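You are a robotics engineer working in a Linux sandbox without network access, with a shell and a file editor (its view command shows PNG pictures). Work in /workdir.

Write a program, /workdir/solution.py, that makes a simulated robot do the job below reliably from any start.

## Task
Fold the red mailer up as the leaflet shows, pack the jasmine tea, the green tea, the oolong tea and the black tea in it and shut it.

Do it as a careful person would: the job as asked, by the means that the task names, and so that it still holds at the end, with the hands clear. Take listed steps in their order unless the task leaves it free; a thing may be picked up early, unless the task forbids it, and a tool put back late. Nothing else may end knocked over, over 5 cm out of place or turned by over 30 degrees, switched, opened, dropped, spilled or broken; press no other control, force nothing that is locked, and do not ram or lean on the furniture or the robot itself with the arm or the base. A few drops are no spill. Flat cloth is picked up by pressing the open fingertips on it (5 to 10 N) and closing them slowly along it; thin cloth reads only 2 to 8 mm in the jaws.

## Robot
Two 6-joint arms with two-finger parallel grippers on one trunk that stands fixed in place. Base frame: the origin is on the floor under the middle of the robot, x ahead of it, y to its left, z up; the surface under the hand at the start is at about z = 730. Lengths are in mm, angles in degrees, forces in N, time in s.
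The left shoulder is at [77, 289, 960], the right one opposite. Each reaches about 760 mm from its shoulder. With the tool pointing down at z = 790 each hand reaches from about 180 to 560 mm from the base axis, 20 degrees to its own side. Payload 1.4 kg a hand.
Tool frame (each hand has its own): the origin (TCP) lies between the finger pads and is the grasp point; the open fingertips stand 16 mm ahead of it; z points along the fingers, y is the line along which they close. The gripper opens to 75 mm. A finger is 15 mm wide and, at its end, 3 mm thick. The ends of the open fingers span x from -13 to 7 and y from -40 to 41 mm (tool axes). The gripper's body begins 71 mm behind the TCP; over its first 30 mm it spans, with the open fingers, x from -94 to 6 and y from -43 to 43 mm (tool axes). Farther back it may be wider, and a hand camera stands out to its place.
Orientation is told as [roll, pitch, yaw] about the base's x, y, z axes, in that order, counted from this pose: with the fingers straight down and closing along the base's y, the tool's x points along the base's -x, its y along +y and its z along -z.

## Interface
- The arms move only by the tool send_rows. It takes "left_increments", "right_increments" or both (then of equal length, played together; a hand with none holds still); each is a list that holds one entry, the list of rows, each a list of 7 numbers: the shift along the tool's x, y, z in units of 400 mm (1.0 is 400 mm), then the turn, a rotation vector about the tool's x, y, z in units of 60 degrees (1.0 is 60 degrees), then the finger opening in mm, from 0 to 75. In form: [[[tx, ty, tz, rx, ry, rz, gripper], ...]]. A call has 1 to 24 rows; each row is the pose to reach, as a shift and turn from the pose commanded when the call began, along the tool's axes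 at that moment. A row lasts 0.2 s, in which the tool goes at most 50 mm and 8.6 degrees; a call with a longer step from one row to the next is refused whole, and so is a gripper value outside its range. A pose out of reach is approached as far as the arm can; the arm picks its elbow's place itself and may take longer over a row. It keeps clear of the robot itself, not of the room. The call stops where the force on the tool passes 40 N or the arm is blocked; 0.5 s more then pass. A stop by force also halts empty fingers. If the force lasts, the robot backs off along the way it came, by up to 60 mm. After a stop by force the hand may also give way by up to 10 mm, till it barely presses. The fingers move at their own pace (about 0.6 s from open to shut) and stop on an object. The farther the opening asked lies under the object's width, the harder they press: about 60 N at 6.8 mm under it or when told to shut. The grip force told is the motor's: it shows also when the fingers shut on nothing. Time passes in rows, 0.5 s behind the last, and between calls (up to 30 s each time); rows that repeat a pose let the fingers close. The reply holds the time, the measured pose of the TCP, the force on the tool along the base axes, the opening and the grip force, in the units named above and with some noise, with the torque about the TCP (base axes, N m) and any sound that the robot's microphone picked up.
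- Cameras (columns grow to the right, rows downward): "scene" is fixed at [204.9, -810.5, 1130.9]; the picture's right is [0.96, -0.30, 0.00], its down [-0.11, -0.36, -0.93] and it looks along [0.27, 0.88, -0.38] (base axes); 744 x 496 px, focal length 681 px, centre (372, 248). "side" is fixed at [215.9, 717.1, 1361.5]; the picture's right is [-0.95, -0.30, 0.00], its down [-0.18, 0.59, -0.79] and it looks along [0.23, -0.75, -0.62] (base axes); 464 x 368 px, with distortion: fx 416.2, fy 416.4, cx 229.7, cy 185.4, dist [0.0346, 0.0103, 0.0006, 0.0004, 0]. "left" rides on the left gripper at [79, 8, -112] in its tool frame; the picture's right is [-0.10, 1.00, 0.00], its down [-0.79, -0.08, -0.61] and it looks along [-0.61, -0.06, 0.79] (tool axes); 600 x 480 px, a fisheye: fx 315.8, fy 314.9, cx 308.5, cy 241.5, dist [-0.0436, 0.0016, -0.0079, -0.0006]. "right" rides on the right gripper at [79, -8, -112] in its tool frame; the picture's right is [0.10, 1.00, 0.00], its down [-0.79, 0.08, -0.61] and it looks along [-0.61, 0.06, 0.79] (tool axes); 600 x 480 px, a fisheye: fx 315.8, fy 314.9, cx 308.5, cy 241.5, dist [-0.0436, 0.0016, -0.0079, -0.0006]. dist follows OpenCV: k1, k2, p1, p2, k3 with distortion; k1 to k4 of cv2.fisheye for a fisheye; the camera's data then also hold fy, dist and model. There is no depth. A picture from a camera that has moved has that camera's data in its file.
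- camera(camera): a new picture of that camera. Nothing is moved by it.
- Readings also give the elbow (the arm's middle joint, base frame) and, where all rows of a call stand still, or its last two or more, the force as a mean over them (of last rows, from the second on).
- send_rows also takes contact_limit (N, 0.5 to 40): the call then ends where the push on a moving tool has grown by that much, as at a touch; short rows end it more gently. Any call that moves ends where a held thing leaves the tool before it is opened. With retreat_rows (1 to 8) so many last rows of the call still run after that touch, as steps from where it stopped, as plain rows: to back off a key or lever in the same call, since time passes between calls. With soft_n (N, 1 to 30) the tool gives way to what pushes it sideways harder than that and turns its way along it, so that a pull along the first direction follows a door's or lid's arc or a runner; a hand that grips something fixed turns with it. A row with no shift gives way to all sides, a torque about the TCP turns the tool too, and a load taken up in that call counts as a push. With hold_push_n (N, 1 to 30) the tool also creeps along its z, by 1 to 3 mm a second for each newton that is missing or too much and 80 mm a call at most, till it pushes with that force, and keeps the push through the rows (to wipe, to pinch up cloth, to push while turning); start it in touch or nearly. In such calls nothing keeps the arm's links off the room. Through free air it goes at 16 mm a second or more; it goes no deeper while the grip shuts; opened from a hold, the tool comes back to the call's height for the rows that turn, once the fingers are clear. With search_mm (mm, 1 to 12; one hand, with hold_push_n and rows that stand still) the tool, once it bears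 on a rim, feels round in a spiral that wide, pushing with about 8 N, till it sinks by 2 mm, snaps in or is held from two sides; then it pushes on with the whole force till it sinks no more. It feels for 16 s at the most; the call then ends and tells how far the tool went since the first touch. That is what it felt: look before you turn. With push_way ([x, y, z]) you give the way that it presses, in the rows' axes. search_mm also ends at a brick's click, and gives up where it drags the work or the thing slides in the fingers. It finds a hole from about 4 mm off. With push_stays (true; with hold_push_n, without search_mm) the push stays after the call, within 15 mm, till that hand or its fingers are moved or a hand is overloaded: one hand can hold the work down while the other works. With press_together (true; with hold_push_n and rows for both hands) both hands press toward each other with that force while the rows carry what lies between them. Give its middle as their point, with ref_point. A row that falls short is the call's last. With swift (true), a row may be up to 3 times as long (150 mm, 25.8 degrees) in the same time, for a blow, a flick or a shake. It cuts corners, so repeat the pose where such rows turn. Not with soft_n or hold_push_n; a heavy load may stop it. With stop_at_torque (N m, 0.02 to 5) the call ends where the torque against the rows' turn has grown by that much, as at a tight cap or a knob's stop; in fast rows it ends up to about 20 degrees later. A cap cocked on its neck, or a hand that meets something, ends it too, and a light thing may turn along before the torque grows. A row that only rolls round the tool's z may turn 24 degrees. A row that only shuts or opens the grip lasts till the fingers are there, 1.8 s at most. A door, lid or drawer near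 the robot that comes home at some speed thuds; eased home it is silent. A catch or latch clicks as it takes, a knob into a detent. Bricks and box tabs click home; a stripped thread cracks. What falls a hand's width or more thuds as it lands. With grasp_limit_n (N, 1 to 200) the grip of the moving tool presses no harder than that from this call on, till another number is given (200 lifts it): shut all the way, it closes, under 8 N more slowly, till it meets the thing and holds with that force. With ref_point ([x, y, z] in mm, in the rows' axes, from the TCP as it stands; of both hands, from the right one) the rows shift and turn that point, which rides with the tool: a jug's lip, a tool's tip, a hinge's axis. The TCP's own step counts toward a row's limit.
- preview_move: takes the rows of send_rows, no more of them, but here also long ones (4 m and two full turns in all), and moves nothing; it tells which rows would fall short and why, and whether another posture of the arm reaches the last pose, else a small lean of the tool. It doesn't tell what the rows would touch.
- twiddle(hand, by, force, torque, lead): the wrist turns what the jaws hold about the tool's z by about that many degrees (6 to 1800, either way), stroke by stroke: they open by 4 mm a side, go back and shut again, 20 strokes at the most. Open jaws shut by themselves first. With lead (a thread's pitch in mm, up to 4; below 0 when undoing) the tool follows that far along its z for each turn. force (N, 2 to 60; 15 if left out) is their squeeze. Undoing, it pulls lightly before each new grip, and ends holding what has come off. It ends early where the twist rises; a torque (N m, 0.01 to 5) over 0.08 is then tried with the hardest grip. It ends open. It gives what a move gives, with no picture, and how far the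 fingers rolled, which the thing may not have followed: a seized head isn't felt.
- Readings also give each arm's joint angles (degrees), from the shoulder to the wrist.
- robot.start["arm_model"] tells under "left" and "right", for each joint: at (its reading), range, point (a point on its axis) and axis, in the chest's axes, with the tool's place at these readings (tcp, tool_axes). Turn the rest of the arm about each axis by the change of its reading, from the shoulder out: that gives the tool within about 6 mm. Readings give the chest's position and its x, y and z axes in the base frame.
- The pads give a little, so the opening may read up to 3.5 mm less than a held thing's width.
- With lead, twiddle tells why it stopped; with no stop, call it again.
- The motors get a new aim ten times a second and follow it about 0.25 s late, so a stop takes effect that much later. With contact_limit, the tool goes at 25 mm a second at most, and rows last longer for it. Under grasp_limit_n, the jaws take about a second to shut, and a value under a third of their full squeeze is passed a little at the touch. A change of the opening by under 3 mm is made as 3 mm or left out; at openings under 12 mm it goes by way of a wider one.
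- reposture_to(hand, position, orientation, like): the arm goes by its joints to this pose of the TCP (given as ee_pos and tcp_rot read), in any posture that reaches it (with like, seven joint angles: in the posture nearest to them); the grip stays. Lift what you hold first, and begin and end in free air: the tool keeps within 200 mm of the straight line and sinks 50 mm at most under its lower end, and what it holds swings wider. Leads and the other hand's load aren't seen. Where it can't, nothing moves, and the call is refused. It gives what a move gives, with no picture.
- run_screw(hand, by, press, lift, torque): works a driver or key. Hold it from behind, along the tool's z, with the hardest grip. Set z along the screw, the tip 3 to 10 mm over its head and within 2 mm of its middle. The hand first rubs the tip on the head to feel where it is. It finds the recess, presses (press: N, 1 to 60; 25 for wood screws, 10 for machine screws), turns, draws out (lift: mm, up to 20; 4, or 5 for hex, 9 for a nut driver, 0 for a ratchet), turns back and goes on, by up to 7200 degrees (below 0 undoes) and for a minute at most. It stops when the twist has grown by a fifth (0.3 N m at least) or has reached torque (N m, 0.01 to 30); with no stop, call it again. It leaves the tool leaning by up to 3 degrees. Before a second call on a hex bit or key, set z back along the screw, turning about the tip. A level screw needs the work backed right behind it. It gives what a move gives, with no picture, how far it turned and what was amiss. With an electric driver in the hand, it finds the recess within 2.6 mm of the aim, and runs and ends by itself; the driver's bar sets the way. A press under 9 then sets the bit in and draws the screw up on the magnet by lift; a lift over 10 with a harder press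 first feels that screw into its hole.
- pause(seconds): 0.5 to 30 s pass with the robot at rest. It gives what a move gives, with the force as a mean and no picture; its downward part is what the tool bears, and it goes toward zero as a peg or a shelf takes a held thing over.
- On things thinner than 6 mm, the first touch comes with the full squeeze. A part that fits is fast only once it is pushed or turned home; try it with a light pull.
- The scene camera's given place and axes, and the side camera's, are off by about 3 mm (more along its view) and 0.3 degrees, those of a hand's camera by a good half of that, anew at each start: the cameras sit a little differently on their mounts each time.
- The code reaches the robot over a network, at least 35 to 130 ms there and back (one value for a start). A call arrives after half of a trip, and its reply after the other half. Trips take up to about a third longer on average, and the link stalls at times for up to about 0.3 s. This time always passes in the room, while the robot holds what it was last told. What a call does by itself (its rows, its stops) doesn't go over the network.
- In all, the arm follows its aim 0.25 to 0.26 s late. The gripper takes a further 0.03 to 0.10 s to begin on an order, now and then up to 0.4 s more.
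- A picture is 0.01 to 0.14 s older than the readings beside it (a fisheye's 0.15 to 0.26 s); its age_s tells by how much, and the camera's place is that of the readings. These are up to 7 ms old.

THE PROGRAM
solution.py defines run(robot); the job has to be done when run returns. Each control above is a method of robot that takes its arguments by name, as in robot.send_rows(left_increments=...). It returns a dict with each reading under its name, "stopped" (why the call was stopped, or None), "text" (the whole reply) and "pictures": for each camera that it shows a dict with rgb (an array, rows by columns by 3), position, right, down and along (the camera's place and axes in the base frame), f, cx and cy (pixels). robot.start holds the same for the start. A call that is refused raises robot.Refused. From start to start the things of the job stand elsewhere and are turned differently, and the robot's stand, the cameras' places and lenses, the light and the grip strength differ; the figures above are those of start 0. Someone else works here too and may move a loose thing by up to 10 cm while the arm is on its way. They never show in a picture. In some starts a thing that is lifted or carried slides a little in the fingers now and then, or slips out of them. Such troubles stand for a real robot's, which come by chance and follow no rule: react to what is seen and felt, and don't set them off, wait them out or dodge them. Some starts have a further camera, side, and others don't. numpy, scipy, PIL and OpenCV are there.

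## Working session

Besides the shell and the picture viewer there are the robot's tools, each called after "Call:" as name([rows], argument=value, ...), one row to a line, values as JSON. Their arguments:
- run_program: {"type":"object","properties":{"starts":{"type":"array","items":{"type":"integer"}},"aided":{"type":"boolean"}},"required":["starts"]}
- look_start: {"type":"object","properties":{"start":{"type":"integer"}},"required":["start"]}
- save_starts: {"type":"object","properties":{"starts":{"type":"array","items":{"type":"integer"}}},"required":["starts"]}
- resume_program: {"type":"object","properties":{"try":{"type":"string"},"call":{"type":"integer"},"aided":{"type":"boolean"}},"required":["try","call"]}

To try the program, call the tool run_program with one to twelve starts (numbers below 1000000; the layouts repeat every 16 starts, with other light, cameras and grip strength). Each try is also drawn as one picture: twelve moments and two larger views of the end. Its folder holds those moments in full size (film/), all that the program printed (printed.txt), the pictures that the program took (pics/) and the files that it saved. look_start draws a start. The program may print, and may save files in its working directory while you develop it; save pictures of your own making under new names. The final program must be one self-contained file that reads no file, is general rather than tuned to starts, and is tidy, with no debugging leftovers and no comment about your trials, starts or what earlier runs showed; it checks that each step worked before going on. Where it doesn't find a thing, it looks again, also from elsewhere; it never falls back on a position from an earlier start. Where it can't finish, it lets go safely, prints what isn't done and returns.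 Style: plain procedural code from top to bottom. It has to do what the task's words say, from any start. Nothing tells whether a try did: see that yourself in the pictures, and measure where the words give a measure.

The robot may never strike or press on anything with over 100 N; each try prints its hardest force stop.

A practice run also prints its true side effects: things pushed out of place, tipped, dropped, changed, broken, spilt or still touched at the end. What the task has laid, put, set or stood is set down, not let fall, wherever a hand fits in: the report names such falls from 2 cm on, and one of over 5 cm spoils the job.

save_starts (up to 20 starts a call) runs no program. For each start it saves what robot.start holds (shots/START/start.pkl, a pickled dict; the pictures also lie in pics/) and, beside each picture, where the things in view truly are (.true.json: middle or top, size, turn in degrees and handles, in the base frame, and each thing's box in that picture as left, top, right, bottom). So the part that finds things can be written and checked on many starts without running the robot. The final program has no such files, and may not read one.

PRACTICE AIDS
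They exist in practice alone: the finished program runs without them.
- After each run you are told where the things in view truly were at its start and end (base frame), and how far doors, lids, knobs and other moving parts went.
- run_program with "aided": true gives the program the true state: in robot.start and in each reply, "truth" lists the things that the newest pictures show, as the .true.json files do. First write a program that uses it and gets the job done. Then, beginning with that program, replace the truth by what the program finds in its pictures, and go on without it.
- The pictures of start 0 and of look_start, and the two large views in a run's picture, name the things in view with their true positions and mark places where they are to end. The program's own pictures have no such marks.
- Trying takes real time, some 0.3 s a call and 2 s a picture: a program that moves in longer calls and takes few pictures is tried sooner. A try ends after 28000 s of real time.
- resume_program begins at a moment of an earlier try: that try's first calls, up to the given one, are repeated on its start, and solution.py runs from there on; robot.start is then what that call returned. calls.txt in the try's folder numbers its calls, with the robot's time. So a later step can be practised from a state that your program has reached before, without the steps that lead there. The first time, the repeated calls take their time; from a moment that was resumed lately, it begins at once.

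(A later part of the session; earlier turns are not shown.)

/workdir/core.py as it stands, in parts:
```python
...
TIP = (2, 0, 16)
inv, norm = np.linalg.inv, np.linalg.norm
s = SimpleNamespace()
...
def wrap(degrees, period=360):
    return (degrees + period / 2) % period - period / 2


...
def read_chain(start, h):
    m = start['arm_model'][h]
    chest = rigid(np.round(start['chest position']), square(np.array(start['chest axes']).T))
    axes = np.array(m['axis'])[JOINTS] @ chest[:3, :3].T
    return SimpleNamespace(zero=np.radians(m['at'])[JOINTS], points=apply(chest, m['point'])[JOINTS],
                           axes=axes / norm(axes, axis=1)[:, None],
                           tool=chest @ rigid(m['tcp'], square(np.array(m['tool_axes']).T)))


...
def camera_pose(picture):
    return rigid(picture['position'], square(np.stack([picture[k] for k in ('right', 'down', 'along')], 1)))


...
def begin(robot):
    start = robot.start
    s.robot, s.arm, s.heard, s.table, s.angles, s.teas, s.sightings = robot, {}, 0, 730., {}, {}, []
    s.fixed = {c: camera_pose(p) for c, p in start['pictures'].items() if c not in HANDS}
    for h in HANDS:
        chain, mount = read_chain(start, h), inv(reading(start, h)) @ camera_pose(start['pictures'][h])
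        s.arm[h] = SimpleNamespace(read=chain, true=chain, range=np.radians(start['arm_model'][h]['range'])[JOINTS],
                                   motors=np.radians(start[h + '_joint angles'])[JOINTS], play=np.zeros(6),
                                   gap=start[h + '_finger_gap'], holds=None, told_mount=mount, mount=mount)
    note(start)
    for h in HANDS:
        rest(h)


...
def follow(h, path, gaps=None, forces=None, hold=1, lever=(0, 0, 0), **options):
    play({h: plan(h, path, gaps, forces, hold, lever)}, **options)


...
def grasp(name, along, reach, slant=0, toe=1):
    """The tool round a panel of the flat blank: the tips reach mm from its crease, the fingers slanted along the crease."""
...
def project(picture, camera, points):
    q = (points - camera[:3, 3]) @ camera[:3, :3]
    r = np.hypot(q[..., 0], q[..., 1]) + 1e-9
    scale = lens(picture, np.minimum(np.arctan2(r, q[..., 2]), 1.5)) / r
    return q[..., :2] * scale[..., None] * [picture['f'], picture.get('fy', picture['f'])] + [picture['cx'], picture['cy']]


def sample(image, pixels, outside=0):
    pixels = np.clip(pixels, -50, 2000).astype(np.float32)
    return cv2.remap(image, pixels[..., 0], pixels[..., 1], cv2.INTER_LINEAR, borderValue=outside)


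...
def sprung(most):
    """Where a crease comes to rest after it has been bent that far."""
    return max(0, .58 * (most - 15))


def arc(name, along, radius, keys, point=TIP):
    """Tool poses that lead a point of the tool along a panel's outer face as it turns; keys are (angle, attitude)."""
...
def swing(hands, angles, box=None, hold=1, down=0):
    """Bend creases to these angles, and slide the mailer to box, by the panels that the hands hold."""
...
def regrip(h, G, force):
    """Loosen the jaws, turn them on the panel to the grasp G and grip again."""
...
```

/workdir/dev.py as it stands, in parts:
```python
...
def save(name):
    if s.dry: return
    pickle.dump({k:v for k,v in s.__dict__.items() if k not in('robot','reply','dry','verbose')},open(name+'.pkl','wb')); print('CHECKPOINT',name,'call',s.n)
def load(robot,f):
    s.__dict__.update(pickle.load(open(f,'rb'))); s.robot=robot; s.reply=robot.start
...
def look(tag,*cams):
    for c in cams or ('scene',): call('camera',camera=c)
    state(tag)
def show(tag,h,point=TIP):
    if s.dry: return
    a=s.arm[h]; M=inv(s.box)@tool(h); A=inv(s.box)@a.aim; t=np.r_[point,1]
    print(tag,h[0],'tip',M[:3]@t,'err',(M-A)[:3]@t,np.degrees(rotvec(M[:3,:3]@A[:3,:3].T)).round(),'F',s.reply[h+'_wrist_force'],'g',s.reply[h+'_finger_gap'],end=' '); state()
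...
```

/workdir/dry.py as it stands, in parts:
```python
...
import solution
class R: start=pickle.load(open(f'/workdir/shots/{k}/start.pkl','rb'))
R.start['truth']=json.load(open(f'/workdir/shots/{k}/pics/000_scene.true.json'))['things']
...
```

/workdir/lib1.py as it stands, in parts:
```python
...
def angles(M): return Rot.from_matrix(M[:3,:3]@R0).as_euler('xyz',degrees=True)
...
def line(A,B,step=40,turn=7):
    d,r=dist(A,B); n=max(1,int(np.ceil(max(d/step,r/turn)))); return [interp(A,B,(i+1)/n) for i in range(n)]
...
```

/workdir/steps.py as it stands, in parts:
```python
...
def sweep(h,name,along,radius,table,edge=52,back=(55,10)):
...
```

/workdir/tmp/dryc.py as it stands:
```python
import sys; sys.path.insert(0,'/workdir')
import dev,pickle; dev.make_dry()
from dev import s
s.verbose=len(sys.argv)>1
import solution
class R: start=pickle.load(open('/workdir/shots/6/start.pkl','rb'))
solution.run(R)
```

```bash
cd /workdir && ls runs/083_start6 runs/083_start6/pics && cat runs/083_start6/printed.txt | tail -30
```

```text
runs/083_start6:
c20.pkl
c21.pkl
calls.txt
film
film.png
pics
printed.txt
solution.py

runs/083_start6/pics:
391_scene.json
391_scene.png
392_right.json
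392_right.png
393_left.json
393_left.png
428_scene.json
428_scene.png
429_right.json
429_right.png
430_left.json
430_left.png
swung r [ -5.9 -87.6  32. ] g 7.6 17.5 F [3.2, 3.5, -1.6]  T 401 -3 -19  front=89 back=91 rw=13
survey [404.3  -4.4] -19.2 q 0.92 n 653 {'back': '89+-0', 'lid': '2+-1', 'right wing': '15+-1', 'front': '88+-1'}  T 402 -3 -20  front=89 back=91 rw=13
take r [ 54.4 -71.4 107.1] g 38.6 0.0 F [-4.1, -2.3, 2.9]  T 402 -3 -20  front=89 back=91 rw=13
took r [ 56.6 -70.3 109.9] g 2.0 35.3 F [0.0, 1.1, 0.1]  T 401 -3 -19  front=89 back=91 rw=3
CHECKPOINT c20 call 333
over l [ 51.9  45.6 113.6] g 0.0 43.9 F [0.5, 1.4, 3.1]  T 404 0 -22 2 rw=-2 lid=1 lw=172
over l [ 71.1  22.7 155.5] g 0.0 43.4 F [-5.7, 5.9, 3.7]  T 393 -3 -16  front=89 back=90 rw=5 lw=90 tuck=62
take l [-59.8  50.1  35.4] g 24.4 0.1 F [-2.1, 2.5, 2.9]  T 389 1 -16  front=90 rw=3 lw=90
took l [-61.1  50.2  35.4] g 2.2 34.7 F [1.8, -0.1, 0.0]  T 395 0 -18  front=91 rw=2 lw=89
free r [  42.4 -142.5  139.8] g 30.0 0.1 F [4.6, 1.0, -0.8]  T 395 0 -18  front=91 back=91 rw=10 lw=89
over r [ 49.9 -43.7 111.3] g 0.0 10.9 F [-3.6, -2.2, 3.9]  T 395 0 -19  front=91 rw=169 lid=-6 tuck=34
survey [399.3  -1.1] -18.8 q 0.78 n 702 {'back': '89+-1', 'lid': '-0+-1', 'right wing': '90+-2', 'left wing': '93+-5', 'tuck': '98+-4'}  T 395 0 -19  rw=88 lid=-1 lw=89 tuck=33
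CHECKPOINT c21 call 363
```

View /workdir/start0/pics/000_scene.png

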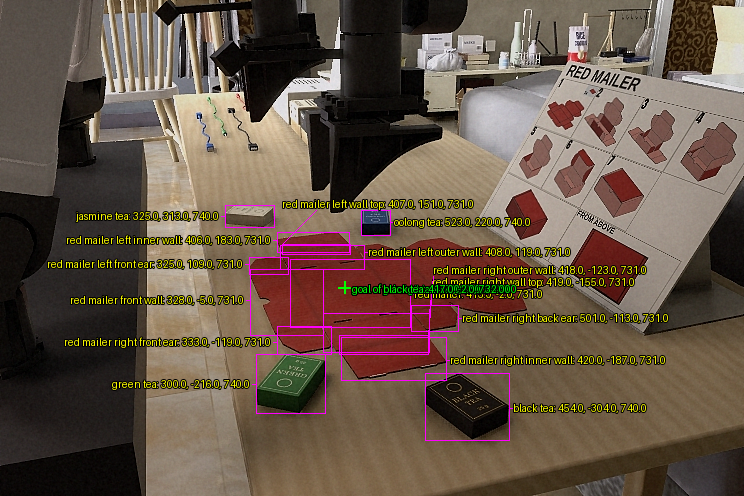

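```bash
cd /workdir && cat tmp/tune.py && cat > solution.py <<'EOF'
import sys; sys.path.insert(0,'/workdir')
from steps import *
import core
def overfold(h, name, along, radius, keys, point=TIP):
    poses, forces = arc(name, along, radius, keys, point)
    top = int(np.argmax(norm(forces, axis=1))) + 1
    for i in range(0,top,4):
        j=min(i+4,top)
        follow(h, poses[i:j], forces=forces[i:j], lever=point, hold=0 if j<top else 1); show('o',h)
    follow(h, poses[top:], forces=forces[top:], lever=point, hold=0)
    s.angles[name] = sprung(max(k for k, _ in keys))
import steps; steps.overfold=overfold
@guarded
def run(robot):
    load(robot,'/workdir/runs/083_start6/c20.pkl'); s.mute=['ear','inner','top','outer']
    regrip(R,grasp('right wing',165,12,-22),50)
    swing([R],{'right wing':50},down=3)
    save('c20b')
    sweep(L,'tuck',20,42,[(0,(-72,45,-103)),(90,(-50,35,-95)),(174,(-25,40,-85)),(120,(-25,50,-85))])
    look('tuck','scene')
    sweep(L,'left wing',170,40,[(0,(-80,60,110)),(90,(-70,50,85)),(176,(-30,55,75)),(115,(-60,52,80))])
    look('lw','scene')
    save('c20c')
EOF
python tmp/dryc.py
```

```text
from f8 import *
def posecost(h,M,A,gap,name,other,q=None,cap=20):
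    a=s.arm[h]; W=s.box@M
    q=posture(h,W) if q is None else inverse(a.true,W,q)
    if q is None: return None,{'ik':-60}
    d={'joint':spare(a,q)-4,'reach':(np.degrees(q[2])-40)*.8}
    b=arm_balls(a.true,q,gap); fing=np.arange(len(b))<42; P=apply(inv(s.box),b[:,:3])
    F=folded(A); D=card_distance(P,F)-b[:,3]
    k=NAMES.index(name)
    loc=apply(inv(F[k]),P); D[k]=np.where(fing,np.where(b[:,3]>3.3,D[k]*2+14,99),D[k])
    D[:,fing]+=np.clip(10-b[fing,3]*1.2,0,8)
    j=np.clip(loc[:,:2]+450.5,0,899).astype(int); ins=(FAR[k][j[:,0],j[:,1]]<b[:,3])&fing
    d['lead']=24-2*((loc[ins,2]+b[ins,3]).max() if ins.any() else 0)
    i=D.min(1).argmin(); d[NAMES[i]]=D.min()
    d['tab']=(P[:,2]-b[:,3]+np.where(b[:,3]<4,8,0)).min()
    d['plat']=(np.hypot(np.maximum(b[:,0]-170,0),np.maximum(b[:,2]-850,0))-b[:,3]).min()-8
    d['leaf']=(650+.4*P[:,2]-b[:,0]-b[:,3]).min()-8
    if other is not None: d['arm']=ball_gap(b,other)-15
    return q,d
def pathcost(h,name,along,r,table,base,other,gap=0,point=TIP,show=False):
    _,p,dd,_=PANELS[name]; spot=np.array([*p,-1.])+np.array([*dd,0])*r+np.abs([dd[1],dd[0],0])*along
    keys=[(a,pointing(*k)) for a,k in table]; q=None; c=0; worst=(99,)
    for (a,A),(b,B) in zip(keys,keys[1:]):
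        rot=np.degrees(norm(rotvec(A.T@B))); c+=(rot/60)**2
        n=int(max(rot/7,abs(b-a)/14))+1
        for t in np.arange(q is not None,n+1)/n:
            ang={**base,name:a+(b-a)*t}
            q,d=posecost(h,at(apply(carried(name,ang),spot),A@unrotvec(rotvec(A.T@B)*t),point,I),ang,gap,name,other,q)
            c+=sum(np.exp(np.minimum(-(v-12)/5,12)) for v in d.values())*3/n
            k=min(d,key=d.get); worst=min(worst,(round(float(d[k]),1),k,round(ang[name])))
            if q is None: return 1e7,worst
    return c,worst
def tune(h,name,along,r,table,base,other,gap=0,point=TIP):
    x=np.array([k for _,k in table],float); angs=[a for a,_ in table]
    f=lambda x:pathcost(h,name,along,r,list(zip(angs,x)),base,other,gap,point)
    c,w=f(x)
    for step in (15,15,10,5,5):
        for i in range(len(x)):
            for j in range(3):
                for sg in (1,-1):
                    y=x.copy(); y[i,j]+=sg*step
                    if not 0<=y[i,1]<=75: continue
                    c2,w2=f(y)
                    if c2<c: x,c,w=y,c2,w2; break
    return round(c,1),w,[(a,tuple(int(v) for v in k)) for a,k in zip(angs,x)]

def multi(h,name,along,r,angs,base,other,top=3,gap=0,point=TIP):
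    out=[]
    for k in cands+[(az,65,sp) for az in range(-120,121,30) for sp in range(-150,151,30)]:
        out.append((pathcost(h,name,along,r,[(angs[0],k),(angs[-1],k)],base,other,gap,point)[0],k))
    out.sort()
    return sorted(tune(h,name,along,r,[(a,k) for a in angs],base,other,gap,point) for _,k in out[:top])
    run:17 swing:903 right marg 17 [ 34.  17. 156. -60. 104.   5.] {'mailer': -6}
    sweep:44 overfold:10 left marg 48 [ 43.  15. 127.  -9.  90. -63.] {'arm': 10}
tuck
    sweep:44 overfold:9 left marg 31 [ 22.  31. 126. -26.  69.  87.] {'mailer': -7}
    sweep:44 overfold:10 left marg 29 [ 13.  37. 111.   8.  45.  82.] {'mailer': -6}
lw
```

Call:
resume_program(try="runs/083_start6", call=333, aided=true)

```text
start 6: the program ran to its end; ended at 598 s after 25 calls; force stops 0; side effects: none; picture: runs/084_start6/film.png
truly, at the start (base frame, mm): red mailer middle [377.0, -31.0, 731.0], turned -88.0 degrees; jasmine tea middle [469.0, 258.0, 740.0], turned -90.0 degrees; red mailer inside top [381.0, -31.0, 732.0], turned -88.0 degrees; green tea middle [577.0, -320.0, 740.0], turned -141.0 degrees; oolong tea middle [625.0, 261.0, 740.0], turned 128.0 degrees; black tea middle [279.0, -320.0, 740.0], turned -158.0 degrees; red mailer right outer wall middle [381.0, -153.0, 731.0], turned to -0.0 degrees (shut 90.0, open 0.0); red mailer right wall top middle [382.0, -185.0, 731.0], turned to 0.0 degrees (shut 90.0, open 0.0); red mailer right front ear middle [296.0, -148.0, 731.0], turned to -0.0 degrees (shut 90.0, open 0.0); red mailer right inner wall middle [383.0, -216.0, 731.0], turned to 0.0 degrees (shut 90.0, open 0.0); red mailer left front ear middle [289.0, 80.0, 731.0], turned to -0.0 degrees (shut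 90.0, open 0.0); red mailer right back ear middle [464.0, -142.0, 731.0], turned to 0.0 degrees (shut 90.0, open 0.0); red mailer front wall middle [291.0, -34.0, 731.0], turned to 0.0 degrees (shut 90.0, open 0.0); red mailer left outer wall middle [373.0, 90.0, 731.0], turned to -0.0 degrees (shut 90.0, open 0.0); red mailer left wall top middle [371.0, 122.0, 731.0], turned to 0.0 degrees (shut 90.0, open 0.0); red mailer back wall middle [462.0, -28.0, 731.0], turned to -0.0 degrees (shut 90.0, open 0.0)
truly, at the end (base frame, mm): red mailer middle [418.0, -95.0, 731.0], turned -71.0 degrees; jasmine tea middle [469.0, 258.0, 740.0], turned -90.0 degrees; red mailer inside top [422.0, -94.0, 732.0], turned -71.0 degrees; green tea middle [577.0, -320.0, 740.0], turned -141.0 degrees; oolong tea middle [625.0, 261.0, 740.0], turned 128.0 degrees; black tea middle [279.0, -320.0, 740.0], turned -158.0 degrees; red mailer right inner wall middle [451.0, -193.0, 793.0], turned to 82.4 degrees (shut 90.0, open 0.0); red mailer front wall middle [364.0, -113.0, 760.0], turned to 89.4 degrees (shut 90.0, open 0.0); red mailer left lid wing middle [496.0, 41.0, 828.0], turned to -0.7 degrees (shut 90.0, open 0.0); red mailer right front ear middle [417.0, -190.0, 759.0], turned to 88.9 degrees (shut 90.0, open 0.0); red mailer lid middle [528.0, -57.0, 827.0], turned to -4.3 degrees (shut 90.0, open 0.0); red mailer back wall middle [485.0, -72.0, 757.0], turned to 59.8 degrees (shut 90.0, open 0.0); red mailer right back ear middle [495.0, -168.0, 768.0], turned to 79.7 degrees (shut 90.0, open 0.0); red mailer right wall top middle [460.0, -218.0, 779.0], turned to 24.9 degrees (shut 90.0, open 0.0); red mailer right outer wall middle [454.0, -200.0, 754.0], turned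 to 50.6 degrees (shut 90.0, open 0.0); red mailer left front ear middle [359.0, -19.0, 759.0], turned to 86.6 degrees (shut 90.0, open 0.0)
truly, parts that move: red mailer right outer wall turns from 90 (shut) to 0 (open) degrees: -0 at the start, -0.9 to 90.5 on the way, 50.6 at the end; red mailer right wall top turns from 90 (shut) to 0 (open) degrees: 0 at the start, -0.8 to 49.2 on the way, 24.9 at the end; red mailer right front ear turns from 90 (shut) to 0 (open) degrees: -0 at the start, -46.6 to 167.4 on the way, 88.9 at the end; red mailer right inner wall turns from 90 (shut) to 0 (open) degrees: 0 at the start, 0 to 146.4 on the way, 82.4 at the end; red mailer left front ear turns from 90 (shut) to 0 (open) degrees: -0 at the start, -46.6 to 166.3 on the way, 86.6 at the end; red mailer right back ear turns from 90 (shut) to 0 (open) degrees: 0 at the start, -1.3 to 153.5 on the way, 79.7 at the end; red mailer front wall turns from 90 (shut) to 0 (open) degrees: 0 at the start, 0 to 157.3 on the way, 89.4 at the end; red mailer left outer wall turns from 90 (shut) to 0 (open) degrees: -0 at the start, -2.6 to 2.4 on the way, 0 at the end
swung r [ 57.3 -88.8 131. ] g 0.0 32.7 F [0.4, -1.6, -4.9]  T 418 -95 19  front=89 back=60 rw=14 lid=-4
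CHECKPOINT c20b call 337
o l tip [ 38.8  33.2 226.9] err [ 4.  13.2 20.9] [-3. -6.  2.] F [5.9, -2.7, 0.6] g 0.0  T 418 -95 19  front=89 back=60 lid=-4
o l tip [ 21.3  33.  197.5] err [ 5.7 13.  13. ] [-2. -5.  2.] F [6.4, -2.9, 1.5] g 0.0  T 418 -95 19  front=89 back=60 lid=-4
o l tip [ 29.3  32.9 170.4] err [14.3 12.9 15.3] [-2. -6.  2.] F [1.3, 0.8, 2.6] g 0.0  T 418 -95 19  front=89 back=60 lid=-4
o l tip [ 59.8  33.6 160.1] err [25.2 13.6 28. ] [-2. -8.  3.] F [-1.0, 2.3, 1.5] g 0.0  T 418 -95 19  front=89 back=60 lid=-4
o l tip [ 83.1  32.8 171.1] err [34.  12.8 43.8] [ -3. -11.   3.] F [-4.5, 5.4, -0.2] g 0.0  T 418 -95 19  front=89 back=60 lid=-4
tuck T 418 -95 19  front=89 back=60 rw=14 lid=-4
o l tip [ 53.5 123.8 136.3] err [16.1  6.1 21.6] [-3. -6.  2.] F [7.8, 2.6, -3.5] g 0.0  T 418 -95 19  front=89 back=60 lid=-4
o l tip [ 36.2 102.7 135.1] err [17.4  5.2 20.8] [-4. -6.  2.] F [8.0, 1.4, -3.1] g 0.0  T 418 -95 19  front=89 back=60 lid=-4
o l tip [ 34.1  71.9 137.1] err [16.4  2.7 22.8] [-4. -6.  1.] F [6.9, 0.8, -2.4] g 0.0  T 418 -95 19  front=89 back=60 lid=-4
o l tip [ 64.7  56.7 146.9] err [28.  10.  32.2] [-3. -9.  3.] F [6.2, -0.5, -3.1] g 0.0  T 418 -95 19  front=89 back=60 lid=-4
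o l tip [ 83.7  55.7 154.2] err [32.8 13.4 39.3] [ -2. -10.   4.] F [1.8, 0.1, 2.9] g 0.0  T 418 -95 19  front=89 back=60 lid=-4
lw T 418 -95 19  front=89 back=60 lid=-4
CHECKPOINT c20c call 358
```

```bash
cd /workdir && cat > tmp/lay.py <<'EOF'
import sys; sys.path.insert(0,'/workdir')
from core import *
import pickle,json,glob
tiles=[]
names=set()
for k in range(16):
    st=pickle.load(open(f'/workdir/shots/{k}/start.pkl','rb'))
    T={}
    for f in glob.glob(f'/workdir/shots/{k}/pics/*.true.json'):
        d=json.load(open(f)); d=d if isinstance(d,list) else d.get('things',d)
        for t in d: T[t['name']]=t
    names|=set(n for n in T if 'mailer' not in n)
    p=st['pictures']['side' if 'side' in st['pictures'] and 0 else 'scene']
    g=np.stack(np.meshgrid(np.arange(950,100,-2.5),np.arange(700,-650,-2.5),[730.],indexing='ij'),-1)[:,:,0]
    px=project(p,camera_pose(p),g)
    im=np.ascontiguousarray(sample(p['rgb'],px)[...,::-1])
    P=lambda x,y:(int((700-y)/2.5),int((950-x)/2.5))
    for x in range(200,901,100): cv2.line(im,P(x,700),P(x,-650),(255,255,0) if x in(400,700) else (90,90,90),1)
    for y in range(-600,601,200): cv2.line(im,P(950,y),P(100,y),(255,255,0) if y==0 else (90,90,90),1)
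    cv2.putText(im,f"{k} {'side' if 'side' in st['pictures'] else ''}",(5,25),0,.9,(0,255,255),2)
    tiles.append(im)
    print(k,[int(v) for v in T['red mailer']['centre'][:2]],int(wrap(T['red mailer']['yaw']+90)),{n[:3]:[int(v) for v in t['centre'][:2]] for n,t in sorted(T.items()) if n.endswith(' tea')},np.round(p['position']))
print(names)
for i in range(2):
    cv2.imwrite(f'/workdir/tmp/lay{i}.png',np.vstack([np.hstack((tiles[i*9:i*9+9]+[tiles[0]*0]*3)[r*3:r*3+3]) for r in range(3)]))
EOF
python tmp/lay.py
```

```text
0 [413, -2] 2 {'bla': [454, -304], 'gre': [300, -216], 'jas': [325, 313], 'ool': [523, 220]} [ 205. -810. 1131.]
1 [333, -17] -17 {'bla': [464, -277], 'gre': [354, -274], 'jas': [250, 349], 'ool': [361, 295]} [  89.  794. 1205.]
2 [425, -145] 22 {'bla': [657, -346], 'gre': [445, -438], 'jas': [581, 240], 'ool': [480, 175]} [ 381. -978. 1108.]
3 [396, 21] 0 {'bla': [443, -276], 'gre': [296, -237], 'jas': [573, 353], 'ool': [545, 238]} [  85. 1156. 1356.]
4 [296, -53] -9 {'bla': [499, -331], 'gre': [366, -350], 'jas': [511, 282], 'ool': [469, 139]} [ 135.  798. 1058.]
5 [415, 71] -30 {'bla': [582, -200], 'gre': [425, -173], 'jas': [356, 379], 'ool': [625, 275]} [ 307.  851. 1150.]
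6 [377, -31] 2 {'bla': [279, -320], 'gre': [577, -320], 'jas': [469, 258], 'ool': [625, 261]} [  66.  784. 1201.]
7 [512, 68] 125 {'bla': [648, -211], 'gre': [518, -226], 'jas': [379, 385], 'ool': [485, 439]} [  -4.  757. 1182.]
8 [325, 32] -28 {'bla': [414, -290], 'gre': [315, -230], 'jas': [497, 277], 'ool': [270, 315]} [ 249. -748. 1233.]
9 [412, -80] 3 {'bla': [532, -325], 'gre': [384, -367], 'jas': [514, 211], 'ool': [308, 197]} [ 187. -902. 1165.]
10 [429, -10] -14 {'bla': [475, -250], 'gre': [570, -277], 'jas': [498, 382], 'ool': [486, 298]} [ 103.  809. 1062.]
11 [363, -151] 23 {'bla': [242, -378], 'gre': [374, -422], 'jas': [445, 68], 'ool': [433, 241]} [  68.  854. 1099.]
12 [406, -111] 13 {'bla': [623, -278], 'gre': [447, -388], 'jas': [410, 177], 'ool': [583, 250]} [ -45. -739. 1136.]
13 [429, 10] -22 {'bla': [412, -253], 'gre': [516, -367], 'jas': [649, 160], 'ool': [552, 320]} [ 408.  833. 1116.]
14 [336, -97] -28 {'bla': [527, -395], 'gre': [289, -415], 'jas': [309, 151], 'ool': [525, 167]} [  24.  692. 1107.]
15 [349, -144] -27 {'bla': [623, -372], 'gre': [434, -366], 'jas': [367, 148], 'ool': [268, 123]} [  72. -825. 1240.]
{'black tea', 'green tea', 'jasmine tea', 'oolong tea'}
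```

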